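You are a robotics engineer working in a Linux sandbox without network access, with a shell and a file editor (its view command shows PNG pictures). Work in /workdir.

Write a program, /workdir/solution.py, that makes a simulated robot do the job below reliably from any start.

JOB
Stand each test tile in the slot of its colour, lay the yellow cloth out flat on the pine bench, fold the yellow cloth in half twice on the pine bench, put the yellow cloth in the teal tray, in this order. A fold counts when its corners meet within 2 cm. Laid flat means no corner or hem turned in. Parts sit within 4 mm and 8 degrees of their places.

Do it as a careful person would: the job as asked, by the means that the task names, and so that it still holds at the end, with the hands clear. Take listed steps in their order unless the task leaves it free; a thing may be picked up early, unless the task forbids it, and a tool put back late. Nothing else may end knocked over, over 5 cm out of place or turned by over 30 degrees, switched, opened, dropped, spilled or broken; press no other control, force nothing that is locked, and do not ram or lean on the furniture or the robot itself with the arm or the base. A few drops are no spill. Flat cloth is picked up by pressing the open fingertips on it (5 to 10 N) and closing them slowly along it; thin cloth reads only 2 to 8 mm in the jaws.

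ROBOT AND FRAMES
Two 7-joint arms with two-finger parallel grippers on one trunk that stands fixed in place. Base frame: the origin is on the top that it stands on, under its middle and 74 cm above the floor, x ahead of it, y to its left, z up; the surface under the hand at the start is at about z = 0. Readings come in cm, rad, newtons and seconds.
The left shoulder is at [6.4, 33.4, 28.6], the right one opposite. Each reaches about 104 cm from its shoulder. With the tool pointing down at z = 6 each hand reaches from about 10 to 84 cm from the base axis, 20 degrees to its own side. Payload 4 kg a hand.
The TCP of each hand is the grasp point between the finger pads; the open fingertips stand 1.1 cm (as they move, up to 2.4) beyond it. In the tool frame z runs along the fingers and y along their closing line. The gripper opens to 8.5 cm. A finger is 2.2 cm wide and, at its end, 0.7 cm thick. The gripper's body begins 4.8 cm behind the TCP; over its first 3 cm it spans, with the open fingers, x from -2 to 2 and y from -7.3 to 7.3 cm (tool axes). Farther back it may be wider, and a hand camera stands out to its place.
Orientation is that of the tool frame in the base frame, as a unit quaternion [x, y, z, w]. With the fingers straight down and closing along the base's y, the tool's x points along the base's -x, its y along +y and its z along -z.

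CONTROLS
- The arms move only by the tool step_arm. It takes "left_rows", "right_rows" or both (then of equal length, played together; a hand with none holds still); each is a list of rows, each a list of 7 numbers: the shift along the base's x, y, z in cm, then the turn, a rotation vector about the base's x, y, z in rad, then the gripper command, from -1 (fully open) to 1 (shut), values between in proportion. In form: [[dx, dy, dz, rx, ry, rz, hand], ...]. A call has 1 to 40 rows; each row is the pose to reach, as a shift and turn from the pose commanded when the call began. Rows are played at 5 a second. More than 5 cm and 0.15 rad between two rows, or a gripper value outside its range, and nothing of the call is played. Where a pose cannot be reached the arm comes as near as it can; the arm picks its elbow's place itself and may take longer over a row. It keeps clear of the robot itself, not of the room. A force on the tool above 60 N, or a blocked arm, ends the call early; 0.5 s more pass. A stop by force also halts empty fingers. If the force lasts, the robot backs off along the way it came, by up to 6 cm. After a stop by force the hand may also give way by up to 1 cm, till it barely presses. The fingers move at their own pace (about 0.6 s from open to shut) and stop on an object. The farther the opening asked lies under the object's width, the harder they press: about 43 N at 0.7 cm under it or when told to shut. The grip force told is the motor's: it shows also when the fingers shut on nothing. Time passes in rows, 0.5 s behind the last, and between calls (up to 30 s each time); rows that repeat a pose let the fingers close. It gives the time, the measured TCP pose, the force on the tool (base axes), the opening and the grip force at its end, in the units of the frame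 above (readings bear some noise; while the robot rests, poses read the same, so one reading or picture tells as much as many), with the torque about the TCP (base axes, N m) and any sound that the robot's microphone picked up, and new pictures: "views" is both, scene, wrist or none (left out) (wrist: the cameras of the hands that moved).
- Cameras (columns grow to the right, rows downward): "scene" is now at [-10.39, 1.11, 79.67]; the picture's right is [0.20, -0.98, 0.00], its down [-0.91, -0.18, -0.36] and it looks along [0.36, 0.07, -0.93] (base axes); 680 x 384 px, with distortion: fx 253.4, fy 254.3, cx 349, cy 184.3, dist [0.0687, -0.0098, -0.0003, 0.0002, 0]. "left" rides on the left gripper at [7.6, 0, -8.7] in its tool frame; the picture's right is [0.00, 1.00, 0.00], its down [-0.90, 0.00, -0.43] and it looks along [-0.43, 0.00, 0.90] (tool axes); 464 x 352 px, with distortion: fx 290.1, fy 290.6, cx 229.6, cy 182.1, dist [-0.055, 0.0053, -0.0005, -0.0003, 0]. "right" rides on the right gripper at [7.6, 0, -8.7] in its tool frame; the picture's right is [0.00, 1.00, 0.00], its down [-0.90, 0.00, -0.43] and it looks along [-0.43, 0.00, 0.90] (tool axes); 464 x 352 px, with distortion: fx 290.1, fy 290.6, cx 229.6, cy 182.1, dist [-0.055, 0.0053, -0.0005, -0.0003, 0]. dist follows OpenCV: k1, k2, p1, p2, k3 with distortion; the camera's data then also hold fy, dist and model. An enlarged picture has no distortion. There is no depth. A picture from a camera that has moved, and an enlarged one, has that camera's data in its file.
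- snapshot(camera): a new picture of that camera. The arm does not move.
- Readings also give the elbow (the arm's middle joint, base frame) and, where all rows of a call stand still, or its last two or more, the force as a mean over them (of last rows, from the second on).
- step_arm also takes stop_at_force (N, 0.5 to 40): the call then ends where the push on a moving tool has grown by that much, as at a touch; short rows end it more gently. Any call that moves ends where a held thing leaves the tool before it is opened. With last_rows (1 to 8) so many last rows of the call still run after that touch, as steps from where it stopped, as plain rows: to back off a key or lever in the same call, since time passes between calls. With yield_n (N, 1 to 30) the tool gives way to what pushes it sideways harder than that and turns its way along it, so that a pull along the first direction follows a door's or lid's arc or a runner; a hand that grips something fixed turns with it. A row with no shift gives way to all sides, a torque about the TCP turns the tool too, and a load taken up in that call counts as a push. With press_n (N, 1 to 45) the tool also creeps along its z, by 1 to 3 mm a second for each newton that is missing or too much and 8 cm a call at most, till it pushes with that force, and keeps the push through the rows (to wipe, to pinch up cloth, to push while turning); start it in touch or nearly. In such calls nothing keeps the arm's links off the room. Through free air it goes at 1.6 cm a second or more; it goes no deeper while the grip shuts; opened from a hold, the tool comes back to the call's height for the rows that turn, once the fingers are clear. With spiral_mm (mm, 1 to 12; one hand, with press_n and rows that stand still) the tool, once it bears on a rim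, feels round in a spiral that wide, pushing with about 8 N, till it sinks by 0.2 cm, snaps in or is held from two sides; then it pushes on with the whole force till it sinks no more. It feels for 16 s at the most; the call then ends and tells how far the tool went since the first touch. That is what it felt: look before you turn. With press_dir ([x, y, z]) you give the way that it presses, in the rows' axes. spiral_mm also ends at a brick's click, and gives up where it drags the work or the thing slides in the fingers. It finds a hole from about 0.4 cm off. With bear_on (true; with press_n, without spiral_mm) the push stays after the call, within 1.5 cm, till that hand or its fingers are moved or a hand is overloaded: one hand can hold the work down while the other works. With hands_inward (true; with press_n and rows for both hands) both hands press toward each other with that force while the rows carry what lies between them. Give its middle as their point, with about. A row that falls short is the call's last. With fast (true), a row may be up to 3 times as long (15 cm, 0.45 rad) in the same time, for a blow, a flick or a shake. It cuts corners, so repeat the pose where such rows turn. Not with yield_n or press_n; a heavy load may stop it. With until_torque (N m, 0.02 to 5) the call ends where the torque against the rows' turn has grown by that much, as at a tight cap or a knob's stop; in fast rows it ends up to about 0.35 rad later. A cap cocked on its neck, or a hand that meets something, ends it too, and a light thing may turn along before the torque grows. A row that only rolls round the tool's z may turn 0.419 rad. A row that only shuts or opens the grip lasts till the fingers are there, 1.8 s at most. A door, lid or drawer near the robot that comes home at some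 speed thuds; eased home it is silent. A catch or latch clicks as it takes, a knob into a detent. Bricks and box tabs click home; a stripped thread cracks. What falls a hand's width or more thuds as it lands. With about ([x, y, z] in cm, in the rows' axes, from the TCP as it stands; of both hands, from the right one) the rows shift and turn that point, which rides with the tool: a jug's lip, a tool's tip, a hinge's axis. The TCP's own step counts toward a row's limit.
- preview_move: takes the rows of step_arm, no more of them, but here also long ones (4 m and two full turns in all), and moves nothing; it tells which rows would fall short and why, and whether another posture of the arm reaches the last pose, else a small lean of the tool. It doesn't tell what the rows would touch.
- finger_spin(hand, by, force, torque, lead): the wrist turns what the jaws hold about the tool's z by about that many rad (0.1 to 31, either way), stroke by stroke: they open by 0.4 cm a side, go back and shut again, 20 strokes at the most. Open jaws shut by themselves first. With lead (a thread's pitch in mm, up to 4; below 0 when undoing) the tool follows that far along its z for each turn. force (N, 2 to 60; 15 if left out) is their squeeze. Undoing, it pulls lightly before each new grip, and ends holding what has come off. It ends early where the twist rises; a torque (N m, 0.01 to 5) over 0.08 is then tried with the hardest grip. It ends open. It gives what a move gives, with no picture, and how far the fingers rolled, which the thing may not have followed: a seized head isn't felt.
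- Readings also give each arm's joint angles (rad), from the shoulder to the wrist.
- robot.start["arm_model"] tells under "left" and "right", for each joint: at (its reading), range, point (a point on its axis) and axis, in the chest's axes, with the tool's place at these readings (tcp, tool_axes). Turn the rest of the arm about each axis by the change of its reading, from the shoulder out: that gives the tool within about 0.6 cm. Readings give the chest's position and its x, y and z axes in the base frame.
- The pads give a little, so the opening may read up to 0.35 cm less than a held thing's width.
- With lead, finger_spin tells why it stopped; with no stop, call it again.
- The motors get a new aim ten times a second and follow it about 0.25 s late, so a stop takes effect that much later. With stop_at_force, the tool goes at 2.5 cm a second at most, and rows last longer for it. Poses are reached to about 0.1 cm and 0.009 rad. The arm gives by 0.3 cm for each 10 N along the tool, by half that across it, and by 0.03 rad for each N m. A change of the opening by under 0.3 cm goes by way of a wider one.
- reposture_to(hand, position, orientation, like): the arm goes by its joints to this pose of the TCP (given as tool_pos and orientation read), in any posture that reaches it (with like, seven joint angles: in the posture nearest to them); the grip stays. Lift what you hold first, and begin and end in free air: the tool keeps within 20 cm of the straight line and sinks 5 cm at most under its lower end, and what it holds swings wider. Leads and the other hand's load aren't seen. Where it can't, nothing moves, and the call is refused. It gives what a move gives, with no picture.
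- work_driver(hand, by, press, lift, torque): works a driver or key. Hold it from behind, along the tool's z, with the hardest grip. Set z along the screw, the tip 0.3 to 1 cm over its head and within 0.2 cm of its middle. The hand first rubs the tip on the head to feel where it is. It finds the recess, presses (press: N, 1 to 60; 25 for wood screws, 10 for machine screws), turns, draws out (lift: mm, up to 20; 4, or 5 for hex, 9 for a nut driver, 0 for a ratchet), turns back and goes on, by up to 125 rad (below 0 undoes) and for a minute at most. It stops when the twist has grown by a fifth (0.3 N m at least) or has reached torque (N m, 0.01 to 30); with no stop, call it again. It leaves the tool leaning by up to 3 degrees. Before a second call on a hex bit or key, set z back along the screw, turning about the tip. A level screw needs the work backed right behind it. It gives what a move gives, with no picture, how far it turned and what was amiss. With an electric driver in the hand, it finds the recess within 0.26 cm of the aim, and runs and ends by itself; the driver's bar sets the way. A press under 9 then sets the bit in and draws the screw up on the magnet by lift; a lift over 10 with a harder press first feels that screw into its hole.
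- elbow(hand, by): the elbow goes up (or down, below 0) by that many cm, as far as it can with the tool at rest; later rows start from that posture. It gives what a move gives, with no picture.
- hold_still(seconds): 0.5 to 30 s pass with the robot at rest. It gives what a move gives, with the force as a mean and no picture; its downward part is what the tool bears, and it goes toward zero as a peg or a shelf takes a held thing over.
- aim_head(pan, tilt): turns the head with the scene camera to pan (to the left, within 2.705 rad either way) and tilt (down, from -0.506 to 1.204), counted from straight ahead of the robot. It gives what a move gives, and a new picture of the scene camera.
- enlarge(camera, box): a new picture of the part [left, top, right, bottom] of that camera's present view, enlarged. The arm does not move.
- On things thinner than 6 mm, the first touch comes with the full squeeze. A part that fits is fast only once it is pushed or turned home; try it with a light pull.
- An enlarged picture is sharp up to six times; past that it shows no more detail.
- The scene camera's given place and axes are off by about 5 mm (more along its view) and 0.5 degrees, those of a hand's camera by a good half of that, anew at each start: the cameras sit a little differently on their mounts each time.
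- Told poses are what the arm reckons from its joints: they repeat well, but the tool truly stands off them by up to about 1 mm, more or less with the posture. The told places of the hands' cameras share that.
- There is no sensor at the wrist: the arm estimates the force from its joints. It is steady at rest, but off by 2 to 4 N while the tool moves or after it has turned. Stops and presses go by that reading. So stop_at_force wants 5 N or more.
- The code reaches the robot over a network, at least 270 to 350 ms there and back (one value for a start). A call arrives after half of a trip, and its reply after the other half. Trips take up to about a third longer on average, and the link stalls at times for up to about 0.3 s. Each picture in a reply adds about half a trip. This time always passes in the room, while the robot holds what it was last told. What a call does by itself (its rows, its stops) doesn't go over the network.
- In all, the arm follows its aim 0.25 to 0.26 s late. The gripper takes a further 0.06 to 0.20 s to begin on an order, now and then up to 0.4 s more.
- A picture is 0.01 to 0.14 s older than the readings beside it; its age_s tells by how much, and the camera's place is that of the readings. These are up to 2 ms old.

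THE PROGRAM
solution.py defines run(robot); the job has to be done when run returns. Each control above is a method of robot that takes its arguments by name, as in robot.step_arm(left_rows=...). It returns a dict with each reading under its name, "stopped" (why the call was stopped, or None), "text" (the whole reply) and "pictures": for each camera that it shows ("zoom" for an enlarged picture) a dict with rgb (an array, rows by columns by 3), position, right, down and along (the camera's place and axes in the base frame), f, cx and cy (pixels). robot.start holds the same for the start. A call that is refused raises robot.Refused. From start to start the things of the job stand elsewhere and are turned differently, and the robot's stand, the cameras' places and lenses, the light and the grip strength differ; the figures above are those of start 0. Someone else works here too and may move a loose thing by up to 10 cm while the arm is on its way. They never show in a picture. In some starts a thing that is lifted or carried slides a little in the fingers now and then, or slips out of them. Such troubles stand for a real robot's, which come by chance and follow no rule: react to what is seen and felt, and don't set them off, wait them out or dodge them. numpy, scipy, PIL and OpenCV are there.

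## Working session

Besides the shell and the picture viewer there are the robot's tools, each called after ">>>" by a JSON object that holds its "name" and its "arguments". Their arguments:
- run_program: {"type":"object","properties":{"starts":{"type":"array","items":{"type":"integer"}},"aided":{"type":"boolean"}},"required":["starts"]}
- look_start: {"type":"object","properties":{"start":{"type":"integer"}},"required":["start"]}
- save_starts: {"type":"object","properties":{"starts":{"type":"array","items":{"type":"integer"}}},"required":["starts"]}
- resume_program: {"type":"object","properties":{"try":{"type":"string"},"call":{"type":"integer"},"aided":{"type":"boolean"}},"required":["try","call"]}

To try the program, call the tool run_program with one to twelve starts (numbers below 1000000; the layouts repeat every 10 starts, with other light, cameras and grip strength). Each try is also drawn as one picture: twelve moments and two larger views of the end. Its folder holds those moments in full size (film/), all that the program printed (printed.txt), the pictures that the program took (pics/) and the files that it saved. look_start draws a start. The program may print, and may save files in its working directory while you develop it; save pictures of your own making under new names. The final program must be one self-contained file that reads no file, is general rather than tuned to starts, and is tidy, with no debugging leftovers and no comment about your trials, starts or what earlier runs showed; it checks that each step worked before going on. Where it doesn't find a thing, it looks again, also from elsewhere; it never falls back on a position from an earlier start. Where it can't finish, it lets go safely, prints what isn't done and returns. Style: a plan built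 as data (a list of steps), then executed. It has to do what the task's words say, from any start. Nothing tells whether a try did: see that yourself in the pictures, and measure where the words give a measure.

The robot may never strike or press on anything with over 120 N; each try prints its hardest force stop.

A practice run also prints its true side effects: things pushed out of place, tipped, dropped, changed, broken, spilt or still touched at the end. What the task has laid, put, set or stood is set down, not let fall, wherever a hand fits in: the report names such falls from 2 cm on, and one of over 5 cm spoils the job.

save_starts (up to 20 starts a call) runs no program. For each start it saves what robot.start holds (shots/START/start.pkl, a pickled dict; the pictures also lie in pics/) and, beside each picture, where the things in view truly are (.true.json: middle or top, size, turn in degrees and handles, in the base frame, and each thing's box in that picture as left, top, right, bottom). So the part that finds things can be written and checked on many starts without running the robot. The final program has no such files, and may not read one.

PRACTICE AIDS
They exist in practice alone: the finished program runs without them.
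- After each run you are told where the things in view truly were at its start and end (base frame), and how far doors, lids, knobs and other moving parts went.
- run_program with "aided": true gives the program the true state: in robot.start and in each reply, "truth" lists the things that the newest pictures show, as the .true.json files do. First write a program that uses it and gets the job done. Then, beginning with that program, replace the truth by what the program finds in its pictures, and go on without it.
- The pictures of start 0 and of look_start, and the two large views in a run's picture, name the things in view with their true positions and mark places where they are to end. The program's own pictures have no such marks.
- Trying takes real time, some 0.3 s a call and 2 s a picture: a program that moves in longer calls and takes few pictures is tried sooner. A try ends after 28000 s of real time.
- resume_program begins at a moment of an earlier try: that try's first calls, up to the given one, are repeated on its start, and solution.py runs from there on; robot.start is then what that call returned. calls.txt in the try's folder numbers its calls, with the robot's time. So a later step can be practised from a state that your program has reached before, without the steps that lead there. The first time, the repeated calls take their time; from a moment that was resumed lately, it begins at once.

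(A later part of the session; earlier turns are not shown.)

```bash
cd /workdir; cat src/10_motion.py src/60_cloth.py
```

```text
"""Stand the test tiles in their slots, then spread, fold and stow the yellow cloth.

Lengths are in cm and angles in rad, in the base frame. A pose is the vector
[x, y, z, yaw, lean x, lean y, opening]: the place of the shut fingertips, the turn of the hand
about the vertical (0 with its camera toward -x), the way the wrist leans from above the
fingertips, and the opening of the fingers.
"""
import itertools

import cv2
import numpy as np
from scipy.ndimage import gaussian_filter1d, map_coordinates
from scipy.optimize import least_squares
from scipy.spatial.distance import cdist
from scipy.spatial.transform import Rotation

PI = np.pi
HANDS = ('left', 'right')
OTHER = {'left': 'right', 'right': 'left'}
OUTWARD = {'left': np.array([0, 1.0]), 'right': np.array([0, -1.0])}
SHOULDER = {'left': np.array([6.4, 33.4, 28.6]), 'right': np.array([6.4, -33.4, 28.6])}
UPPER_ARM, FOREARM, WRIST_TO_TIP, TCP_TO_TIP, OPEN = 42.1, 31.4, 33.4, 2.4, 8.5
DOWN = Rotation.from_quat([0, 1, 0, 0])
TRAVEL_Z, GIVE_PER_NEWTON = 17.0, 0.03
# Balls that fill a hand: x, y, z from the fingertips in the tool's axes, and the radius.
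HAND_BALLS = np.array([[0, 0, -2, 2], [0, 5, -8, 2.5], [0, -5, -8, 2.5], [7.6, 0, -11, 3],
                       [0, 0, -12, 4], [0, 0, -19, 5], [0, 0, -26, 5.2], [0, 0, -33, 5.5]])


class Trouble(Exception):
    """A step cannot be finished."""


class Askew(Trouble):
    """The cloth has lost its shape and has to be spread again."""


# ---------------------------------------------------------------- geometry

def length(v):
    return float(np.linalg.norm(v))


def unit(v):
    return np.asarray(v, float) / (length(v) + 1e-12)


def heading(v):
    return float(np.arctan2(v[1], v[0]))


def toward(angle):
    return np.array([np.cos(angle), np.sin(angle)])


def across(v):
    return np.array([-v[1], v[0]])


def wrap(angle, period=2 * PI):
    return (angle + period / 2) % period - period / 2


def pose(xy, z, yaw=PI, lean=(0, 0), gap=0.0):
    return np.array([xy[0], xy[1], z, yaw, lean[0], lean[1], gap], float)


def altered(p, xy=None, z=None, yaw=None, lean=None, gap=None):
    p = p.copy()
    for where, value in ((slice(0, 2), xy), (2, z), (3, yaw), (slice(4, 6), lean), (6, gap)):
        if value is not None:
            p[where] = value
    return p


def rotation(p):
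    return Rotation.from_rotvec([-p[5], p[4], 0]) * Rotation.from_rotvec([0, 0, p[3]]) * DOWN


def tcp(p):
    return p[:3] - rotation(p).apply([0, 0, TCP_TO_TIP])


def tip_shortfall(gap):
    """How far open fingertips end short of shut ones."""
    return float(np.interp(gap, [0, 2, 3.5, 5, 6.5, 8.5], [0, 0, 0.1, 0.3, 0.6, 1.3]))


def easy_yaw(hand, xy):
    """The yaw at which the last joint is in the middle of its range."""
    return heading(np.asarray(xy)[:2] - SHOULDER[hand][:2]) + PI


def reach_strain(hand, p):
    """Zero where the wrist is well in reach and the elbow does not swing out behind the robot."""
    wrist = p[:3] - rotation(p).apply([0, 0, WRIST_TO_TIP]) - SHOULDER[hand]
    d = length(wrist)
    bend = np.arccos(np.clip((UPPER_ARM ** 2 + d * d - FOREARM ** 2) / (2 * UPPER_ARM * d), -1, 1))
    return max(0, 27 - d) + max(0, d - 70) + 30 * max(0, np.arcsin(wrist[2] / d) + bend - 1.8)


def strain(hand, p):
    return reach_strain(hand, p) + 30 * max(0, abs(p[3] - easy_yaw(hand, p)) - 2.7)


def eased(hand, p, axis=None, most=0.7):
    """The pose with the least extra lean along the axis that brings it into easy reach."""
    if axis is None:
        axis = unit(p[:2] - SHOULDER[hand][:2])
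    leans = sorted(np.arange(-most, most + 0.01, 0.05), key=abs)
    best = p
    for lean in leans:
        if reach_strain(hand, best) == 0:
            break
        best = min(best, altered(p, lean=p[4:6] + axis * lean), key=lambda q: reach_strain(hand, q))
    return best


def upright_posture(hand, p):
    """Rough joint angles for a pose, with the elbow above the line from shoulder to wrist."""
    wrist, mirror = p[:3] - rotation(p).apply([0, 0, WRIST_TO_TIP]) - SHOULDER[hand], -OUTWARD[hand][1]
    return [mirror * heading(wrist), 0.3, 0, 1.6, 0, 1.3, mirror * (p[3] - easy_yaw(hand, p))]


def arm_points(hand, p):
    """Points along the upper arm and forearm, with the elbow up, and along the hand."""
    shoulder, along = SHOULDER[hand], rotation(p).apply([0, 0, 1])
    wrist = p[:3] - WRIST_TO_TIP * along
    d, line = length(wrist - shoulder), unit(wrist - shoulder)
    on = np.clip((UPPER_ARM ** 2 + d * d - FOREARM ** 2) / (2 * d), 0, UPPER_ARM)
    elbow = shoulder + on * line + np.sqrt(UPPER_ARM ** 2 - on ** 2) * unit([0, 0, 1] - line * line[2])
    return (np.vstack([np.linspace(shoulder, elbow, 10), np.linspace(elbow, wrist, 10)]),
            np.linspace(wrist, p[:3] - 10 * along, 8))


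def clearance(left, right):
    """The room between the two hands."""
    balls = [p[:3] + rotation(p).apply(HAND_BALLS[:, :3]) for p in (left, right)]
    return (cdist(*balls) - HAND_BALLS[:, 3, None] - HAND_BALLS[None, :, 3]).min()


def crowding(left, right):
    """Zero where the two hands, and the arms behind them, keep well clear of each other."""
    (arm, hand), (other_arm, other_hand) = arm_points('left', left), arm_points('right', right)
    arms = min(cdist(arm, np.vstack([other_arm, other_hand])).min(), cdist(hand, other_arm).min())
    return 2 * max(0, 0.8 - clearance(left, right)) + max(0, 17.5 - arms)


def look_pose(xy, height, yaw=PI, tilt=0.3):
    """The pose whose camera, at this height, has the spot in the part clear of the fingers."""
    p = pose((0, 0), 0, yaw, toward(yaw) * tilt, OPEN)
    camera, ray = rotation(p).apply([[7.6, 0, -8.7 - TCP_TO_TIP], [-0.26, 0, 0.97]])
    p[:3] = np.array([xy[0], xy[1], 0]) + ray / ray[2] * height - camera
    return p


# ---------------------------------------------------------------- motion

class Rig:
    """The robot, moved by poses."""

    def __init__(self, robot):
        self.robot, self.state, self.aim = robot, dict(robot.start), {}
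        self.camera_error = np.zeros(6)
        for hand, sign in (('left', -1), ('right', 1)):
            yaw = easy_yaw(hand, self.state[hand + '_tool_pos'])
            yaw += sign * self.state[hand + '_joint angles'][6]
            self.aim[hand] = pose((0, 0), 0, yaw, gap=self.gap(hand) if self.gap(hand) > 1 else 0)
            self.aim[hand] = self.measured(hand)

    def gap(self, hand):
        return self.state[hand + '_finger_gap']

    def measured(self, hand):
        turn = Rotation.from_quat(self.state[hand + '_orientation'])
        up, aim = turn.apply([0, 0, -1]), self.aim[hand]
        lean = unit(up[:2]) * np.arccos(np.clip(up[2], -1, 1))
        yaw = (Rotation.from_rotvec([lean[1], -lean[0], 0]) * turn * DOWN.inv()).as_rotvec()[2]
        tip = np.array(self.state[hand + '_tool_pos']) - TCP_TO_TIP * up
        return pose(tip, tip[2], aim[3] + wrap(yaw - aim[3]), lean, aim[6])

    def call(self, control, **arguments):
        reply = getattr(self.robot, control)(**arguments)
        self.state.update({'pictures': {}, **reply})
        return reply

    def rows(self, hand, track):
        back, origin = rotation(self.aim[hand]).inv(), tcp(self.aim[hand])
        return [np.r_[tcp(p) - origin, (rotation(p) * back).as_rotvec(),
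                      np.clip(1 - 2 * p[6] / OPEN, -1, 1)].tolist() for p in track]

    def play(self, tracks, **options):
        """Play one call of poses for each hand; tell whether it ran to its end."""
        rows = {hand + '_rows': self.rows(hand, track) for hand, track in tracks.items()}
        reply = self.call('step_arm', **rows, **options)
        complete = not reply['stopped']
        for hand, track in tracks.items():
            self.aim[hand] = track[-1]
            self.aim[hand] = self.measured(hand)
            miss = self.aim[hand] - track[-1]
            if 'press_n' in options:
                self.aim[hand][2] -= GIVE_PER_NEWTON * options['press_n']
            elif length(miss[:3]) > 1 or length(miss[3:6]) > 0.1:
                complete = False
        return complete

    def press(self, tracks, force, **options):
        """Play the poses while the fingertips bear down, allowing for what the hands read in free air."""
        idle = max(self.state[hand + '_wrist_force'][2] for hand in tracks)
        return self.play(tracks, press_n=force + float(np.clip(idle, -2, 7)), **options)

    def tracks(self, ways, step, turn=0.135):
        ways = {hand: [self.aim[hand], *np.atleast_2d(way)] for hand, way in ways.items()}
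        tracks = {hand: [] for hand in ways}
        for i in range(max(map(len, ways.values())) - 1):
            legs = {hand: (way[min(i, len(way) - 1)], way[min(i + 1, len(way) - 1)])
                    for hand, way in ways.items()}
            count = int(np.ceil(max(max(length(b[:3] - a[:3]) / step, length(b[3:6] - a[3:6]) / turn, 1)
                                    for a, b in legs.values())))
            for hand, (a, b) in legs.items():
                tracks[hand] += [a + (b - a) * (j + 1) / count for j in range(count)]
        return tracks

    def move(self, ways, step=4.4, hold=0, views='none', despite_loss=False, **options):
        """Take the hands together through their poses; tell whether they arrived."""
        tracks = {hand: track + track[-1:] * hold for hand, track in self.tracks(ways, step).items()}
        count = total = len(next(iter(tracks.values())))
        while count > 40 or any(length(p[3:6] - self.aim[hand][3:6]) > 2.9
                                for hand, track in tracks.items() for p in track[:count]):
            count -= 1
        complete = self.play({hand: track[:count] for hand, track in tracks.items()},
                             views=views if count == total else 'none', **options)
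        if despite_loss and 'left the tool' in (self.state['stopped'] or ''):
            count = min(total - 1, 1 + min(range(count), key=lambda i: sum(
                length(track[i][:3] - self.aim[hand][:3]) for hand, track in tracks.items())))
        elif count == total or not complete:
            return complete
        return self.move({hand: track[count:] for hand, track in tracks.items()}, 4.5, 0, views, despite_loss, **options)

    def reaches(self, ways):
        """Whether the arms could follow these poses without falling short or meeting."""
        rows = {hand + '_rows': self.rows(hand, track[:40]) for hand, track in self.tracks(ways, 25, 0.9).items()}
        try:
            return 'short' not in self.call('preview_move', **rows)['text']
        except self.robot.Refused:
            return False

    def travel(self, goals, **options):
        """Go up, over the things on the bench and down to the goals."""
        ways, parting = {}, 4.0 * (crowding(*(altered(self.aim[hand], z=TRAVEL_Z) for hand in HANDS)) > 0)
        for hand, goal in goals.items():
            now = self.aim[hand]
            if length(goal[:2] - now[:2]) < 4 and abs(goal[3] - now[3]) < 0.5:
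                ways[hand] = [now, now, goal]
            else:
                ways[hand] = [altered(now, xy=now[:2] + parting * OUTWARD[hand], z=max(now[2], TRAVEL_Z)),
                              eased(hand, altered(goal, z=TRAVEL_Z)) if goal[2] < TRAVEL_Z else goal, goal]
        if len(ways) > 1:
            staggered = [{hand: [up, over if hand == first else up, over, goal] for hand, (up, over, goal) in ways.items()}
                         for first in HANDS]
            ways = min([ways, *staggered], key=self.closeness)
        return self.move(ways, **options)

    def closeness(self, ways):
        """How crowded the hands get on these ways."""
        tracks = self.tracks(ways, 5, 0.4)
        return round(max(map(crowding, tracks['left'], tracks['right'])), 1)

    def unwind(self, hand, p):
        """Go to a pose in free air by the joints, if the upper arm leans back or has swung aside."""
        joints, like = self.state[hand + '_joint angles'], upright_posture(hand, p)
        if joints[1] < 0.15 or abs(joints[0] - like[0]) > 0.6:
            try:
                self.call('reposture_to', hand=hand, position=tcp(p).tolist(),
                          orientation=rotation(p).as_quat().tolist(), like=like)
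            except self.robot.Refused:
                return
            self.aim[hand] = altered(p, gap=self.aim[hand][6])
            self.aim[hand] = self.measured(hand)

    def part(self):
        """Take the hands away from each other, one after the other."""
        for hand in HANDS:
            now = self.aim[hand]
            away = altered(now, xy=now[:2] + 8 * OUTWARD[hand], z=max(now[2], TRAVEL_Z - 4))
            self.move({hand: eased(hand, away)})

    def picture(self, camera):
        """The picture that came with the last call, or else a new one."""
        if camera not in (self.state.get('pictures') or {}):
            self.call('snapshot', camera=camera)
        picture = dict(self.state['pictures'][camera])
        picture['position'] = np.array(picture['position'], float)
        if camera in HANDS:
            picture['gap'] = self.gap(camera)
        return corrected(picture, self.camera_error) if camera == 'right' else picture

    def look(self, spot, height, yaws=None, also=None):
        """A picture of the spot from the right hand, while the left hand goes to also."""
        now = self.aim['right'][3]
        views = [look_pose(spot, height, yaw, tilt) for yaw in yaws or np.arange(2, 7) * PI / 4
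                 for tilt in np.arange(0.3, -0.35, -0.1)]
        view = min(views, key=lambda p: strain('right', p) + 0.3 * abs(p[3] - now)
                   - 3 * p[4:6] @ toward(p[3]))
        goals = {'right': eased('right', view)}
        if also is not None:
            goals['left'] = also
        if any(length(goal - self.aim[hand]) > 0.4 for hand, goal in goals.items()):
            if not self.travel(goals, hold=2, views='wrist'):
                self.part()
                self.travel(goals, hold=2, views='wrist')
        return self.picture('right')


# ---------------------------------------------------------------- spreading the cloth

PINCH_GAP, RELEASE_Z, HEAP_X, MOST_LAYS = 4.0, 2.5, 25.0, 30
LAY_X = {1: (18.0, 50.5), -1: (55.0, 23.0)}


def holds(rig, hands):
    return all(rig.gap(hand) > 0.1 for hand in hands)


def pinch(job, grips, force, steps, shifts=None, least=0):
    """Press the open fingertips on the cloth, close them along it and raise the ridge a little.

    Tells whether the hands hold cloth, and the right one at least so much."""
    rig, shifts = job.rig, shifts or {hand: np.zeros(2) for hand in grips}
    low = {hand: altered(p, z=p[2] + 0.6 - tip_shortfall(p[6]) + length(p[4:6])) for hand, p in grips.items()}
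    if not rig.move(low, step=2.5):
        return False
    shares = np.r_[np.zeros(5), np.linspace(0, 1, steps + 1)]
    rig.press({hand: [altered(p, xy=p[:2] + shifts[hand] * share, gap=p[6] * (1 - share)) for share in shares]
               for hand, p in low.items()}, force)
< truncated lines 336-396 >
...fingers outward, so that no corner turns under."""
    rig.move({hand: altered(rig.aim[hand], xy=rig.aim[hand][:2] + way, z=0.4 + length(rig.aim[hand][4:6]))
              for hand in hands}, step=1.0, despite_loss=True)
    ways = {}
    for hand in hands:
        now, closing = rig.aim[hand], across(toward(rig.aim[hand][3]))
        shift = 2.7 * closing * np.sign(closing @ outward[hand])
        ways[hand] = [altered(now, xy=now[:2] + shift * share, z=now[2] + up, gap=5.5 * share)
                      for share, up in ((0.25, 0), (0.5, 0), (0.75, 0), (1, 0), (1, 0), (1, 0), (1, 4))]
    rig.move(ways)


def grip_options(hand, xy, closing, gap, lean=(0, 0)):
    """Poses that close along a direction, as (cost, pose); they lean across that direction only."""
    options, side = [], across(closing)
    for half_turns in range(-3, 4):
        p = pose(xy, 0, heading(side) + half_turns * PI, side * (side @ lean), gap)
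        if abs(p[3] - easy_yaw(hand, xy)) < PI:
            p = eased(hand, p, side, 0.4)
            options.append((strain(hand, p) + 2 * length(p[4:6]), p))
    return options


def footing(cloth, spot, closing):
    """The place nearest to the spot at which both fingertips stand on the cloth, or None."""
    places = spot + np.mgrid[-6:6:0.2, -6:6:0.2].reshape(2, -1).T
    tips = [closing * side * PINCH_GAP / 2 + across(closing) * end * 0.8 for side in (1, -1) for end in (1, -1)]
    places = places[np.all([cloth.depth(places + tip) > 0.85 for tip in tips], 0)]
    return places[np.linalg.norm(places - spot, axis=1).argmin()] if len(places) else None


def grips_near(job, cloth, hand, spot, closings, lean=(0, 0)):
    """Grips of a hand near a spot of the cloth, as (cost, pose)."""
    return [(cost + 0.5 * length(place - spot) + job.hindrance(p) + 0.15 * abs(p[3] - job.rig.aim[hand][3]), p)
            for closing in closings if (place := footing(cloth, spot, closing)) is not None
            for cost, p in grip_options(hand, place, closing, PINCH_GAP, lean)]


def splay(span):
    """How far two hands lean apart to hold this near together."""
    return np.interp(span, [9, 14], [0.22, 0])


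class Hold:
    """A grip of both hands on the cloth, and the way along x in which they lay it out."""

    def __init__(self, job, cloth, grips, taut):
        left, right = (grips[hand][:2] for hand in HANDS)
        self.grips, self.taut, self.line, self.span = grips, taut, unit(left - right), length(left - right)
        self.turn, self.y = wrap(PI / 2 - heading(self.line)), job.place[1]
        self.way = 1 if (cloth.middle - right) @ across(self.line) > -1.5 else -1
        self.hang = SIDE if taut else SIDE + 4.5

    def shifts(self):
        """How the hands move while they close, so that they do not pull against each other."""
        return {hand: -side * self.line * abs(across(toward(self.grips[hand][3])) @ self.line) * PINCH_GAP / 2
                for side, hand in zip((1, -1), HANDS)}

    def laying(self, span):
        """The stations from the cloth hanging to its lying on the bench."""
        return [{hand: pose([np.interp(share, [0, 1], LAY_X[self.way]), self.y] + OUTWARD[hand] * min(span, widest) / 2,
                            z, grip[3] + self.turn, [self.way * lean, 0] + OUTWARD[hand] * splay(span))
                 for hand, grip in self.grips.items()}
                for share, z, lean, widest in ((0, self.hang, 0.45, LANE), (0.45, self.hang / 2 + 1, 0.35, LANE),
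                                               (0.9, RELEASE_Z + 0.5, 0.05, LANE - 12), (1, RELEASE_Z, 0, LANE - 14))]

    def lifting(self, held, span):
        return swing(held, self.laying(span)[0], (9, 18, self.hang - 4, self.hang))

    def feasible(self, rig):
        held = {hand: altered(self.grips[hand], xy=self.grips[hand][:2] + shift) for hand, shift in self.shifts().items()}
        span = length(held['left'][:2] - held['right'][:2])
        ways = ways_through([held, *self.lifting(held, span), *self.laying(span)[1:]])
        if min(map(clearance, ways['left'], ways['right'])) < 0.6:
            return False
        return rig.reaches({hand: [altered(rig.aim[hand], z=max(rig.aim[hand][2], TRAVEL_Z)), altered(way[0], z=TRAVEL_Z),
                                   altered(way[0], z=1), *way[1:]] for hand, way in ways.items()})


def holds_at(job, cloth, marks, straight):
    """The holds at two landmarks that suit the arms, easiest first."""
    found = []
    for left, right in (marks, marks[::-1]):
        line, span = unit(left.at - right.at), length(left.at - right.at) - 4
        turn, taut = wrap(PI / 2 - heading(line)), straight and span > 21
        if abs(turn) > 2:
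            continue
        choices = []
        for side, hand, mark in zip((1, -1), HANDS, (left, right)):
            closings = [mark.forward, mark.backward] + ([line, across(line)] if mark.trueness < 0.6 else [])
            choices.append([])
            for cost, p in grips_near(job, cloth, hand, mark.at, closings, side * line * splay(span)):
                end = pose(job.place + OUTWARD[hand] * (SIDE - 4 if straight else SIDE + 2) / 2, RELEASE_Z, p[3] + turn)
                cost += strain(hand, eased(hand, end)) + job.hindrance(end) + 3 * abs(toward(p[3]) @ line) * mark.trueness
                choices[-1].append((cost, p))
        for (left_cost, left_grip), (right_cost, right_grip) in itertools.product(*choices):
            hold = Hold(job, cloth, {'left': left_grip, 'right': right_grip}, taut)
            cost = left_cost + right_cost + 0.5 * abs(turn)
            if cost < 14:
                found.append((cost + crowding(left_grip, right_grip) + crowding(*hold.laying(hold.span)[-1].values()), hold))
    return [hold for cost, hold in sorted(found, key=lambda hold: hold[0]) if cost < 14]


def plan_hold(job, cloth, doubtful):
    """The most promising hold that the arms can reach, or None."""
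    for merit, straight, *marks in pairs_of(cloth, doubtful)[:8]:
        for hold in holds_at(job, cloth, marks, straight > 0.6)[:2] if merit > 0.8 else []:
            if hold.feasible(job.rig):
                return hold
    return None


def lay_by_hold(rig, hold):
    """Lift the cloth, draw it taut between the hands and lay it down by dragging it along x."""
    held = {hand: rig.aim[hand] for hand in HANDS}
    span = length(held['left'][:2] - held['right'][:2])
    if carry(rig, hold.lifting(held, span)) and not hold.taut and holds(rig, HANDS):
        span = max(span, SIDE + 5)
        if not carry(rig, hold.laying(span)[:1], step=0.3, stop_at_force=6):
            span = abs(rig.aim['left'][1] - rig.aim['right'][1]) - 0.8
    carry(rig, hold.laying(span), step=2.6)
    way = np.array([hold.way, 0])
    set_down(rig, HANDS, way, {hand: way + OUTWARD[hand] for hand in HANDS})


def plan_point(job, cloth, spot, closings):
    """The easiest grip of the right hand near a spot, or else in the middle of the cloth."""
    options = (grips_near(job, cloth, 'right', spot, closings)
               or grips_near(job, cloth, 'right', cloth.deepest(), [toward(angle) for angle in np.arange(4) * PI / 4]))
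    if not options:
        raise Trouble('there is no place on the cloth for the fingertips')
    return {'right': min(options, key=lambda option: option[0] + 0.5 * abs(option[1][3] - PI))[1]}


def lay_by_point(job, y):
    """Let the cloth hang from the right hand and drag it out along y, so that a corner trails."""
    rig, held = job.rig, job.rig.aim['right']
    stations = [{'right': pose((HEAP_X, y + on), z, held[3], (0.4 * lean, -lean))}
                for on, z, lean in ((10, 32, 0.3), (23, 38, 0.45), (3, 19, 0.3), (-13, RELEASE_Z + 0.5, 0), (-16, RELEASE_Z, 0))]
    rig.move({'left': job.aside('left', y + 15)})
    carry(rig, [{'right': altered(held, z=18)}] + stations[:2])
    carry(rig, stations[2:], step=2.8)
    set_down(rig, ['right'], OUTWARD['right'], OUTWARD)
    job.last_seen['cloth'] = np.array([HEAP_X, y])


def clear_tray(job):
    """Where the cloth reaches to the tray, lift that part over the rim and lay the cloth aside."""
    for _ in range(5):
        cloth = job.find('cloth')
        tray = Patch(cloth.picture, 'teal', cloth.middle, TRAY_RIM_Z / 2)
        if tray.area < 30 or (apart := cdist(cloth.outline, tray.outline).min(1)).min() > 2:
            return
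        tip = cloth.outline[apart.argmin()]
        away = unit(cloth.middle - tip)
        grips = plan_point(job, cloth, tip + 4.2 * away, [across(away)])
        if take(job, cloth, grips, 2.0, force=9, steps=7):
            carry(job.rig, [{'right': altered(grips['right'], xy=tip + away * on, z=z, gap=0)}
                            for on, z in ((2, 3.5), (-1, 6), (-1.5, 12), (4, 14))], step=1.8)
            lay_by_point(job, cloth.middle[1] + 2)
    raise Trouble('the cloth does not come clear of the tray')


def tug(job, cloth, way):
    """Press on the two corners that face this way along x and draw the cloth smooth by them."""
    rig, (middle, axis, sizes) = job.rig, cloth.rectangle()
    inner = cloth.origin + np.argwhere(cloth.depths > 1.25)[:, ::-1] * cloth.CELL
    spots = {hand: inner[(inner @ (way * axis + side * across(axis))).argmax()] for side, hand in zip((1, -1), HANDS)}
    reach = np.clip(way * (WORK_X - 3 - middle[0]) + 3, 3, 8)
    front = middle + way * axis * (sizes[0] / 2 - 1.5 + reach)
    front[1] += np.clip(job.place[1] - front[1], -0.4 * reach, 0.4 * reach)
    line = across(toward(heading(axis) - np.clip(heading(axis), -0.02 * reach, 0.02 * reach)))
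    tips, ends = {}, {}
    for side, hand in zip((1, -1), HANDS):
        end = front + side * line * (SIDE / 2 - 0.8)
        end[1] = np.clip(end[1], job.place[1] - LANE / 2 + 3, job.place[1] + LANE / 2 - 3)
        tips[hand] = eased(hand, pose(spots[hand], 0, PI))
        ends[hand] = eased(hand, altered(tips[hand], xy=end))
    if job.hover(tips, cloth, 1.0) and rig.move({hand: altered(p, z=0.6 + length(p[4:6])) for hand, p in tips.items()}, step=2.5):
        shares = np.r_[np.zeros(5), np.linspace(0, 1, int(reach / 0.7) + 3), 1]
        rig.press({hand: [altered(p + share * (ends[hand] - p), z=rig.aim[hand][2]) for share in shares]
                   for hand, p in tips.items()}, 7, press_dir=[0, 0, -1])
    rig.move({hand: altered(rig.aim[hand], z=HOVER_Z) for hand in HANDS})


def grip_across(job, cloth, spot, outward, gap):
    """The hand that best closes across an edge of the cloth at a spot, and its pose."""
    return min(((cost + strain(hand, altered(p, lean=p[4:6] - 0.6 * outward)) + job.hindrance(p)
                 - 0.1 * (spot - cloth.middle) @ OUTWARD[hand], hand, p)
                for hand in HANDS for cost, p in grip_options(hand, spot, outward, gap)), key=lambda option: option[0])[1:]


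def opening(start, outward, width, tilt):
    """Poses in which the inner fingertip stays and the outer one, lifted by the tilt, moves outward."""
    return [altered(start, start[:2] + outward * gap / 2, start[2] - tip_shortfall(gap), gap=gap,
                    lean=start[4:6] - outward * tilt / (gap + 2)) for gap in np.r_[np.zeros(4), np.linspace(0, width, 9), width]]


def stroke(job, cloth, edge, outward, depth):
    """Pin the cloth with one fingertip and glide out over it with the other, to open a flap that lies on top."""
    inside = min(depth + 2.6, 5.5)
    hand, grip = grip_across(job, cloth, edge - inside * outward, outward, 0)
    path = opening(altered(grip, z=length(grip[4:6]) + 0.5), outward, min(inside + depth, 8), 0.35)
    if job.hover({hand: grip}, cloth, 1.0) and job.rig.move({hand: path[0]}, step=2.5):
        job.rig.press({hand: path}, 7, press_dir=[0, 0, -1])
    job.let_go([hand])


def untuck(job, cloth, edge, outward, depth):
    """Stand up an edge that is turned under, swing its flap out and draw it flat."""
    rig, (hand, grip) = job.rig, grip_across(job, cloth, edge - 0.8 * outward, outward, 3.0)
    floor = length(grip[4:6])

    def station(out, z, lean=0.0):
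        return altered(grip, edge + out * outward, floor + z, lean=grip[4:6] + lean * outward, gap=0)

    if job.hover({hand: grip}, cloth, 1.0) and scoop(rig, {hand: altered(grip, z=floor + 0.1)}, outward):
        rig.move({hand: [station(-2.3, 2.2), station(-2.3, 2.2, -0.6), station(-3, 1, -0.6), station(-4, 0.6, -0.6),
                         station(-4.3, 0.4)]}, step=0.9, despite_loss=True)
        rig.press({hand: opening(station(-4.3, 0.4), outward, min(depth + 2.8, 5.5), 0.05)}, 8)
    job.let_go([hand])


# The touches that follow a lay, each with the share of the cloth that has to lie open for it.
TOUCHES = ((tug, 0.74), (tug, 0.76), (stroke, 0.83), (tug, 0.84), (untuck, 0.84), (tug, 0.84), (stroke, 0.86), (untuck, 0.88),
           (tug, 0.86), (stroke, 0.9), (tug, 0.9), (untuck, 0.92), (tug, 0.9), (tug, 0.94))


def smooth(job, cloth, way):
    """Touch up a cloth that lies nearly open; give it as it then lies."""
    tried = []
    for touch, least in TOUCHES:
        if lies_flat(cloth, job.leeway) or cloth.area < least * SIDE ** 2:
            break
        tuck = tuck_of(cloth, tried) if touch is not tug else None
        if tuck and tuck[0][0] < BENCH_EDGE_X - 2.5:
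            touch(job, cloth, *tuck)
            tried, way = tried + [tuck[0]] * (touch is untuck), 1 if tuck[0][0] > cloth.middle[0] else -1
        else:
            way = -way if (way * (cloth.outline[:, 0] - WORK_X + 5)).max() > 19 else way
            tug(job, cloth, way)
            way = -way
        job.leeway = min(job.leeway + 0.02, 0.3)
        cloth = job.find('cloth')
    return cloth


def spread_cloth(job):
    """Lay the cloth out by the best hold that shows and smooth it, until it lies flat."""
    doubtful, areas, way, job.leeway = [], [], 1, 0.0
    for _ in range(MOST_LAYS):
        cloth = job.find('cloth')
        if way:
            cloth, way = smooth(job, cloth, way), 0
        if lies_flat(cloth, job.leeway):
            return
        areas.append(cloth.area / SIDE ** 2)
        stuck = len(areas) > 4 and max(areas[-4:]) < min(0.6, areas[-5] + 0.03)
        hold = None if stuck else plan_hold(job, cloth, doubtful)
        slack = 1.5 if areas[-1] > 0.6 else 3.0
        if hold:
            grips = hold.grips
        else:
            corner = max(corners_of(cloth), key=lambda mark: mark.trueness - sum(length(mark.at - spot) < 6 for spot in doubtful))
            grips, areas = plan_point(job, cloth, corner.at, [corner.forward, corner.backward]), []
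        if not take(job, cloth, grips, slack, force=8, steps=6, shifts=hold and hold.shifts()):
            doubtful += [grip[:2] for grip in grips.values()]
            continue
        if hold:
            lay_by_hold(job.rig, hold)
            job.last_seen['cloth'], way = job.place + [4 * hold.way - 3, 0], hold.way
        else:
            lay_by_point(job, job.place[1])
        doubtful = [job.rig.aim[hand][:2] for hand in grips]
    raise Trouble('the cloth does not come to lie flat')
```

```bash
cd /workdir; cat src/65_fold.py src/70_plan.py; cat dev/x1.py dev/xlib.py dev/x2.py dev/build.sh
```

```text
# ---------------------------------------------------------------- folding and stowing

FOLD1_WAY, AHEAD = toward(np.radians(50)), np.array([1.0, 0])
PACKET_X, RUNWAY, LAY_LEAN = 27.0, 19.0, 0.6
SCOOP_GAP, SCOOP_DEPTH = 3.0, 2.4
FOLD2_GAP, FOLD2_INSET, FOLD_FORCE = 4.4, 2.3, 9
WHOLE, STRIP, PACKET = np.array([SIDE, SIDE]), np.array([SIDE / 2, SIDE]), np.array([SIDE / 2, SIDE / 2])


def release(rig, way):
    """Open the fingers a little and move on, so that the upper one strokes the held ridge down."""
    path = ((0, 0.1, 0.6, 0), (0.1, 0.3, 1.6, 0), (0.2, 0.35, 1.6, 0), (0.5, 0.35, 1.6, 0), (1.3, 0.25, 1.6, 0.1),
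            (2.2, 0.1, 1.6, 0.2), (3.2, 0.1, 1.6, 0.3), (4, 0.3, 1.6, 0.3), (4.5, 5, 1.6, 0.3))
    rig.move({hand: [altered(p, xy=p[:2] + way * on, z=p[2] + up, lean=p[4:6] - way * back, gap=gap)
                     for on, up, gap, back in path] for hand, p in rig.aim.items()}, despite_loss=True)


def lay_by_crease(rig, end, way, drop):
    """Lift a held crease until the cloth hangs by drop, then drag it down along way to the poses end.

    The hems meet the bench at a shallow slope, so that both of them trail. The wrists lean ahead,
    so that both halves leave the fingers straight and come out equally long."""
    def station(back, z):
        lean = LAY_LEAN * unit(way + AHEAD * np.interp(end['right'][0] - way[0] * back, [15, 33], [1, 0]))
        return {hand: altered(p, xy=p[:2] - way * back, z=z, lean=p[4:6] + lean) for hand, p in end.items()}

    held = {hand: rig.aim[hand] for hand in HANDS}
    lifting = [{hand: altered(p, z=drop * 0.7) for hand, p in held.items()}, *swing(held, station(RUNWAY, 0), [drop + 3.5] * 4)]
    laying = [station(RUNWAY - on, z) for on, z in ((0, drop + 0.6), (2.5, drop - 0.2), (7.5, drop - 1.3), (10, drop - 3.5),
                                                    (RUNWAY - 1.5, end['right'][2] + 0.8), (RUNWAY, end['right'][2]))]
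    arrived = carry(rig, lifting, step=2.5) and carry(rig, laying, step=1.3) and holds(rig, HANDS)
    release(rig, way)
    return arrived


def turned(grips, turn, middle, z):
    """The shut grips, turned together about their middle and put with it at a new place."""
    centre, matrix = np.mean([p[:2] for p in grips.values()], 0), np.c_[toward(turn), across(toward(turn))]
    return {hand: altered(p, middle + matrix @ (p[:2] - centre), z, p[3] + turn, matrix @ p[4:6], 0)
            for hand, p in grips.items()}


def first_crease(job, cloth):
    """Grips at the middles of the side hems; the strip is laid aslant, where both arms reach across it."""
    shape, side = Quadrangle(cloth), across(cloth.rectangle()[1])
    ends = {'left': shape.edge(side)[0], 'right': shape.edge(-side)[0]}
    side = unit(ends['left'] - ends['right'])
    grips = {hand: eased(hand, pose(ends[hand] - sign * side * 1.9, 0, heading(side), gap=4.5), side, 0.3)
             for sign, hand in zip((1, -1), HANDS)}
    return grips, -across(side), FOLD1_WAY, job.place + [0, 3]


def second_crease(job, cloth):
    """Grips across the strip; the hand at its open side stands upright to gather both layers."""
    hem, side = Quadrangle(cloth).edge(-FOLD1_WAY)
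    grips = {'left': pose(hem + side * (cloth.rectangle()[2].min() - 1.9), 0, heading(side) + PI, side * 0.35, FOLD2_GAP),
             'right': pose(hem + side * FOLD2_INSET, 0, heading(side), gap=FOLD2_GAP)}
    return grips, -across(side), AHEAD, np.array([max(PACKET_X, job.tray_home[0] - 20), job.tray_home[1] + 1])


def expect(cloth, sizes, slack=0.0):
    if not has_shape(cloth, sizes, slack):
        raise Askew('the cloth does not lie square')
    return cloth


def fold(job, crease, before, after, least):
    """Fold the cloth in half by lifting its middle line and laying it down again.

    With all layers in its jaws, the right hand is open by more than least."""
    for attempt in range(6):
        cloth = expect(job.find('cloth'), before, 0.15)
        grips, axis, way, place = crease(job, cloth)
        if take(job, cloth, grips, 1.0 + 0.2 * attempt, force=FOLD_FORCE, steps=10, least=least):
            ridge = grips['right'][6] / 2
            end = turned(grips, wrap(heading(way) - heading(axis)), place + way * (SIDE / 4 - ridge), 0.7 + least)
            job.last_seen['cloth'] = place
            if not lay_by_crease(job.rig, end, way, SIDE / 2 - ridge):
                raise Askew('the cloth slipped while it was folded')
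            return expect(job.find('cloth'), after)
    raise Askew('the fingers do not get hold of the cloth')


def draw_into_tray(rig, goal, way, turn):
    """Raise the held edge, draw the cloth in over the near rim and set it down at the far one."""
    held = {hand: rig.aim[hand] for hand in HANDS}
    end = turned(held, turn, goal + way * (SIDE / 4 - SCOOP_DEPTH), 1.6)
    stations = [{hand: altered(held[hand] + share * (end[hand] - held[hand]), z=z) for hand in HANDS}
                for share, z in ((0.03, 3.5), (0.12, 6), (0.5, 7), (0.8, 5), (1, 2.6), (1, 1.6))]
    arrived = carry(rig, stations, step=1.3) and holds(rig, HANDS)
    opened = {hand: altered(rig.aim[hand], gap=2.4) for hand in HANDS}
    rig.move({hand: [p, p, p, altered(p, xy=p[:2] + 0.5 * way, z=3), altered(p, xy=p[:2] + 2 * way, z=HOVER_Z)]
              for hand, p in opened.items()})
    return arrived


def stow(job):
    """Take the folded cloth by its last crease and draw it into the tray."""
    for attempt, (z, tilt) in enumerate(((0.4, 0.2), (0.25, 0.08), (0.15, 0.02), (0.25, 0.08), (0.1, 0))):
        goal, way, _ = job.find('tray').rectangle()
        cloth = expect(job.find('cloth'), PACKET, 0.3)
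        if ((goal - cloth.outline) @ way).min() < TRAY_HALF + FINGER_ROOM - 0.7:
            raise Askew('there is no room for a finger between the cloth and the tray')
        middle, axis, sizes = cloth.rectangle()
        side, crease, half = across(axis), middle + axis * (sizes[0] / 2 - SCOOP_DEPTH + SCOOP_GAP / 2), sizes[1] / 2
        grips = {'left': pose(crease + side * (half - 2), z + 0.25, heading(side) + PI, side * 0.3 + axis * tilt, SCOOP_GAP),
                 'right': pose(crease - side * (half - 2), z, heading(side), axis * tilt - side * 0.05, SCOOP_GAP)}
        if not job.hover(grips, cloth, 1.8 + 0.4 * attempt):
            continue
        if not scoop(job.rig, grips, axis):
            job.let_go(HANDS)
            continue
        job.last_seen['cloth'] = goal
        if not draw_into_tray(job.rig, goal, way, heading(way) - heading(axis)):
            raise Askew('the cloth slipped on its way to the tray')
        cloth = expect(job.find('cloth'), PACKET, 0.5)
        goal, way, _ = Patch(cloth.picture, 'teal', goal, TRAY_RIM_Z).rectangle()
        if np.abs((cloth.outline - goal) @ np.c_[way, across(way)]).max() > TRAY_HALF:
            raise Askew('the cloth does not lie within the tray')
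        return
    raise Askew('the fingers do not get hold of the folded cloth')


# ---------------------------------------------------------------- the plan

MAKE_ROOM, SPREAD = 'free the cloth from the tray', 'lay the cloth out flat'
# Each step: what it does, its action and arguments, and the step to go back to if the cloth ends askew.
PLAN = [
    ('find the rest', find_rest, (), None),
    *((f'stand the {colour} tile in its slot', place_tile, (colour,), None) for colour in TILE_COLOURS),
    (MAKE_ROOM, clear_tray, (), None),
    ('slide the tray aside', make_room, (), None),
    (SPREAD, spread_cloth, (), None),
    ('fold the cloth in half', fold, (first_crease, WHOLE, STRIP, 0.1), SPREAD),
    ('fold the cloth in half again', fold, (second_crease, STRIP, PACKET, 0.255), SPREAD),
    ('slide the tray back', return_tray, (), None),
    ('put the cloth in the tray', stow, (), MAKE_ROOM),
]
MOST_SETBACKS = 5


def withdraw(job):
    """Open the hands and take them up and apart."""
    job.let_go(HANDS)
    job.rig.part()


def run(robot):
    job, names, index, setbacks = Job(robot), [step[0] for step in PLAN], 0, 0
    while index < len(PLAN):
        name, action, arguments, back_to = PLAN[index]
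        try:
            action(job, *arguments)
            index += 1
        except (Trouble, robot.Refused) as trouble:
            print(f'Could not {name}: {trouble}.')
            setbacks += 1
            if not isinstance(trouble, Askew) or setbacks > MOST_SETBACKS:
                break
            index = names.index(back_to)
    withdraw(job)
    print('Not done: ' + '; '.join(names[index:]) + '.' if index < len(PLAN) else 'The job is done.')
def spread_text():
    if true_corners() is None: return ''
    c = true_corners(); d = cdist(c, c).max()
    return 'spread %.1f %s' % (d, np.c_[c[:, :2] - c[:, :2].mean(0), c[:, 2]].round(1).tolist())
_ROLE = {}
def roles(name, way):
    c = true_corners(); F = np.c_[way, across(way)]
    try:
        if name == 'fold1':
            i, o = np.flatnonzero(_ROLE['inner']), np.flatnonzero(~_ROLE['inner']); i = i[np.argsort(c[i, :2] @ across(way))]
            return 'top-bottom R,L %s' % [((c[o[np.linalg.norm(c[o] - c[k], axis=1).argmin()], :2] - c[k, :2]) @ F).round(1).tolist() for k in i]
        o = [int(np.flatnonzero((_ROLE['bottom'] == b) & (_ROLE['inner'] == i))[0]) for b, i in ((1, 0), (1, 1), (0, 1), (0, 0))]
        return 'spread %.1f BO BI TI TO %s' % (cdist(c, c).max(), np.c_[(c[o, :2] - c[:, :2].mean(0)) @ F, c[o, 2]].round(1).tolist())
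    except Exception: return spread_text()
def _crease(f, key):
    def g(job, cloth):
        r = f(job, cloth); _ROLE[key] = (true_corners()[:, :2] - cloth.middle) @ r[1] > 0; return r
    return g
def _step(f, name):
    def g(job, *a):
        try: f(job, *a)
        except Exception as e:
            log('RES', name, 'FAILED', repr(e)); _ROLE['failed'] = True
            if not isinstance(e, Trouble): log(_tb.format_exc()); raise Trouble('crash')
            raise
        finally:
            t = job.rig.state['t']
            if name == 'flat': log('RES flat', job.k, t, cloth_text())
            if name == 'fold1': log('RES fold1', t, roles(name, FOLD1_WAY), cloth_text()[:40])
            if name == 'fold2': log('RES fold2', t, roles(name, AHEAD))
            if name == 'stow': log('RES stow', t, roles(name, AHEAD), 'corners off tray middle', (true_corners()[:, :2].mean(0) - _TRUTH['teal tray']['centre'][:2]).round(1))
    return g
_f2 = Job.find
def _capped(self, *a):
    if self.rig.state['t'] > CAP: raise Trouble('time cap')
    return _f2(self, *a)
Job.find = _capped
_run = run
def run(robot):
    global FOLD2_GAP, LAY_LEAN
    n = int(robot.start['pictures']['scene']['rgb'].sum())
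    _ROLE['n'] = n; log('VARIANT', n % 3)
    names = {SPREAD: 'flat', 'fold the cloth in half': 'fold1', 'fold the cloth in half again': 'fold2', 'put the cloth in the tray': 'stow'}
    for i, (name, f, a, back) in enumerate(PLAN):
        if f is fold: a = (_crease(a[0], 'inner' if a[0] is first_crease else 'bottom'), *a[1:])
        PLAN[i] = (name, _step(f, names.get(name, name)), a, back)
    if n % TILE_EVERY: PLAN[:] = [s for s in PLAN if 'slot' not in s[0]]
    _run(robot)
CAP, TILE_EVERY = 680, 3
_seat = seat_tile
def seat_tile(job, colour, grip):
    if colour not in ('green', 'cream') or colour in _ROLE: return _seat(job, colour, grip)
    _ROLE[colour] = 1; u = (0.15, 0.4, 0.6, 0.85)[(_ROLE['n'] // 3 + (colour == 'cream') * 2) % 4]
    at = grip[:2] + u * (job.rest.slot(colour) - grip[:2]); p = altered(grip, xy=at, z=12.1)
    job.rig.move({'right': [altered(grip, z=12.1), p, altered(p, lean=0.35 * across(toward(p[3])))]}); job.let_go(['right']); log('RES dropped', colour, u)
_raise = raise_tile
def raise_tile(job, colour, tile, attempt):
    log('RES raise', colour, attempt, job.rig.state['t'], tile.middle.round(1), round(np.degrees(tile.angle) % 90), tile.top, round(tile.misfit, 2), [_TRUTH[colour + ' test tile'].get(k) for k in ('centre', 'yaw', 'tilt')])
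    _raise(job, colour, tile, attempt)
MAXTRY, LENGTHWISE, TUG_ORDER, STOW = 11, 1.5, 1, 0
def quick_job(robot, y):
    job = Job.__new__(Job); job.rig = Rig(robot); job.rest = job.tiles_at = job.tray_home = None
    job.place = np.array([WORK_X, y]); job.last_seen = {'cloth': job.place.copy(), 'tray': None}
    return job
def defects():
    c = true_corners()[:, :2]
    s = [length(c[i] - c[(i + 1) % 4]) for i in range(4)]
    return [round(float(SIDE * 2 ** .5 - length(c[i] - c[(i + 2) % 4])), 1) for i in range(2)], np.round(SIDE - np.array(s), 1).tolist(), true_corners()[:, 2].tolist(), _TRUTH['yellow cloth']['lies_open']
def up(job, hands, z=HOVER_Z):
    job.rig.move({h: altered(job.rig.aim[h], z=z) for h in hands}, views='wrist')
def rub(job, strokes, force, speed=0.6):
    """strokes: hand -> (start pose, end pose)"""
    rig = job.rig
    rig.travel({h: altered(a, z=5) for h, (a, b) in strokes.items()})
    rig.move({h: altered(a, z=0.6 - tip_shortfall(a[6]) + length(a[4:6])) for h, (a, b) in strokes.items()}, step=2.5)
    n = int(max(max(length(b[:2] - a[:2]), abs(b[6] - a[6])) for a, b in strokes.values()) / speed) + 3
    shares = np.r_[np.zeros(5), np.linspace(0, 1, n), 1]
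    rig.play({h: [altered(a + s * (b - a), z=rig.aim[h][2]) for s in shares] for h, (a, b) in strokes.items()}, press_n=force, press_dir=[0, 0, -1])
    up(job, list(strokes))
def bear(job, hand, p, force):
    rig = job.rig
    rig.travel({hand: altered(p, z=5)}); rig.move({hand: altered(p, z=0.6 + length(p[4:6]))}, step=2.5)
    rig.play({hand: [rig.aim[hand]] * 6}, press_n=force, press_dir=[0, 0, -1], bear_on=True)
_SHOTS = []
def shot(job, name, hands=HANDS):
    row = []
    for h in hands:
        im = job.rig.call('snapshot', camera=h)['pictures'][h]['rgb'][110:330, 100:364].copy()
        cv2.putText(im, h[0] + ' ' + name, (3, 14), 0, 0.5, (255, 255, 255), 1); row.append(im)
    _SHOTS.append(np.vstack(row)); n = 6
    rows = [np.hstack((_SHOTS[i:i + n] + [_SHOTS[0] * 0] * n)[:n]) for i in range(0, len(_SHOTS), n)]
    cv2.imwrite('shots.png', np.vstack(rows)[..., ::-1]); log('SHOT', name, true_corners().tolist())
def hem_grips(job, cloth, side, a=1.65, b=2.85, gap=4.0):
    middle, axis, sizes = cloth.rectangle(); grips = {}
    for s, hand in zip((1, -1), HANDS):
        xy = middle + side * axis * (sizes[0] / 2 - a) + s * across(axis) * (sizes[1] / 2 - b)
        grips[hand] = min(grip_options(hand, xy, across(axis), gap), key=lambda o: o[0] + 0.5 * abs(o[1][3] - PI))[1]
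    hold = Hold(job, cloth, grips, True); hold.way = side; hold.hang = SIDE
    return hold
def local(grips):
    P = np.array([grips[h][:2] for h in HANDS]); side = unit(P[0] - P[1]); c = true_corners()
    return np.c_[(c[:, :2] - P[1]) @ -across(side), (c[:, :2] - P[1]) @ side, c[:, 2]].round(1).tolist()
def open_pressed(job, gap, force=12):
    rig = job.rig
    rig.move({h: altered(rig.aim[h], z=0.5 + length(rig.aim[h][4:6])) for h in HANDS}, step=1.5, despite_loss=True)
    rig.play({h: [altered(rig.aim[h], gap=gap * s) for s in np.r_[np.zeros(5), np.linspace(0, 1, 8)[1:]]] for h in HANDS}, press_n=force)
    up(job, HANDS)
def zoom(job, hand, name, box=(140, 120, 320, 280)):
    r = job.rig.call('enlarge', camera=hand, box=list(box)); im = cv2.resize(r['pictures']['zoom']['rgb'], (315, 280), interpolation=cv2.INTER_AREA)
    cv2.putText(im, hand[0] + ' ' + name, (3, 14), 0, 0.5, (255, 255, 255), 1); _SHOTS.append(im); n = 6
    rows = [np.hstack((_SHOTS[i:i + n] + [_SHOTS[0] * 0] * n)[:n]) for i in range(0, len(_SHOTS), n)]
    cv2.imwrite('shots.png', np.vstack(rows)[..., ::-1])
def run(robot):
    job = quick_job(robot, -26); rig = job.rig; job.last_seen['cloth'] = np.array([35, -26.]); job.tray_home = np.array([45.7, -33.]); job.last_seen['tray'] = np.array([45.7, -57])
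    cloth = job.find('cloth'); c = true_corners()[:, :2]; m = c.mean(0)
    far = c[np.argsort(-c[:, 0])[:2]]; far = far[np.argsort(far[:, 1])]; right = c[np.argsort(c[:, 1])[:2]]; right = right[np.argsort(right[:, 0])]
    for name, (a, b), along, variant in (('A', far, 2.0, 0), ('B', far, 25, 1), ('C', right, 2.0, 2)):
        t = unit(b - a); out = across(t) * np.sign(across(t) @ (a - m)); hem = a + t * along
        grip = min(grip_options('right', hem - out * 0.8, out, 3.4), key=lambda o: o[0] + abs(o[1][3] - PI / 2 - .5))[1]; grip = altered(grip, lean=(0, 0))
        # outer face at u, inner face at -2.5
        def st(u, z, lean=0.0, inner=-2.5): return altered(grip, hem + out * (u + inner) / 2, z, lean=-out * lean, gap=u - inner)
        rig.travel({'right': st(0.9, 4), 'left': job.aside('left', -10)})
        rig.move({'right': st(0.9, -0.15)}, step=1.5, hold=1); zoom(job, 'right', name + ' down F%.0f' % rig.state['right_wrist_force'][2])
        if variant == 0: legs = [[st(.5, -.15), st(.1, -.15), st(-.2, -.15), st(-.5, -.1)], [st(-.8, .15), st(-1.1, .5), st(-1.4, .85)], [st(-1.8, 1.0), st(-1.8, 1.0), st(-1.8, .6), st(-1.8, .25)], [st(-2.1, .25), st(-2.5, .25), st(-2.5, .25)]]
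        if variant == 1:
            def rot(u, lean): return st(u, -0.15 + (u + 2.5) / 2 * np.sin(lean) + 0.7 * np.sin(lean), lean)
            legs = [[st(.5, -.15), st(.1, -.15), st(-.2, -.15)], [rot(-.35, .1), rot(-.5, .2), rot(-.65, .3)], [st(-1.1, 1.0, .3), st(-1.5, 1.1, .2), st(-1.8, 1.1, .1), st(-1.8, .7), st(-1.8, .25)], [st(-2.1, .25), st(-2.5, .25), st(-2.5, .25)]]
        if variant == 2: legs = [[st(.4, -.15), st(0, -.15, inner=-2.7), st(-.3, -.15, inner=-3)], [st(-.8, .2, inner=-3.5), st(-1.3, .6, inner=-4), st(-1.8, 1.0, inner=-4)], [st(-2.3, 1.3, inner=-4), st(-3, 1.4, inner=-4), st(-3.3, 1.2, inner=-4), st(-3.3, .3, inner=-4)], [st(-3.6, .25, inner=-4), st(-4, .25, inner=-4), st(-4, .25, inner=-4)]]
        for k, leg in enumerate(legs):
            rig.move({'right': leg}, despite_loss=True); zoom(job, 'right', '%s %d' % (name, k)); log('OFF', name, k, rig.gap('right'), true_corners().tolist())
        rig.move({'right': altered(rig.aim['right'], z=3.5)}, step=1.5, despite_loss=True); zoom(job, 'right', name + ' up %.2f' % rig.gap('right')); log('OFF', name, 'up', rig.gap('right'), true_corners().tolist())
        rig.move({'right': [st(-2.5, 0.6), st(1.5, 0.5), st(1.5, 0.5), st(1.5, 6)]}, step=1.5, despite_loss=True); c2 = true_corners(); log('OFF', name, 'end', c2.tolist())
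#!/bin/bash
# dev/build.sh extra...   (no args: the final program)
cd /workdir
if [ $# = 0 ]; then cat src/*.py > solution.py; else cat src/*.py dev/ids_gen.py dev/draw.py dev/hooks.py "$@" > solution.py; fi
python3 -m py_compile solution.py && python3 -m pyflakes solution.py 2>/dev/null | head
```

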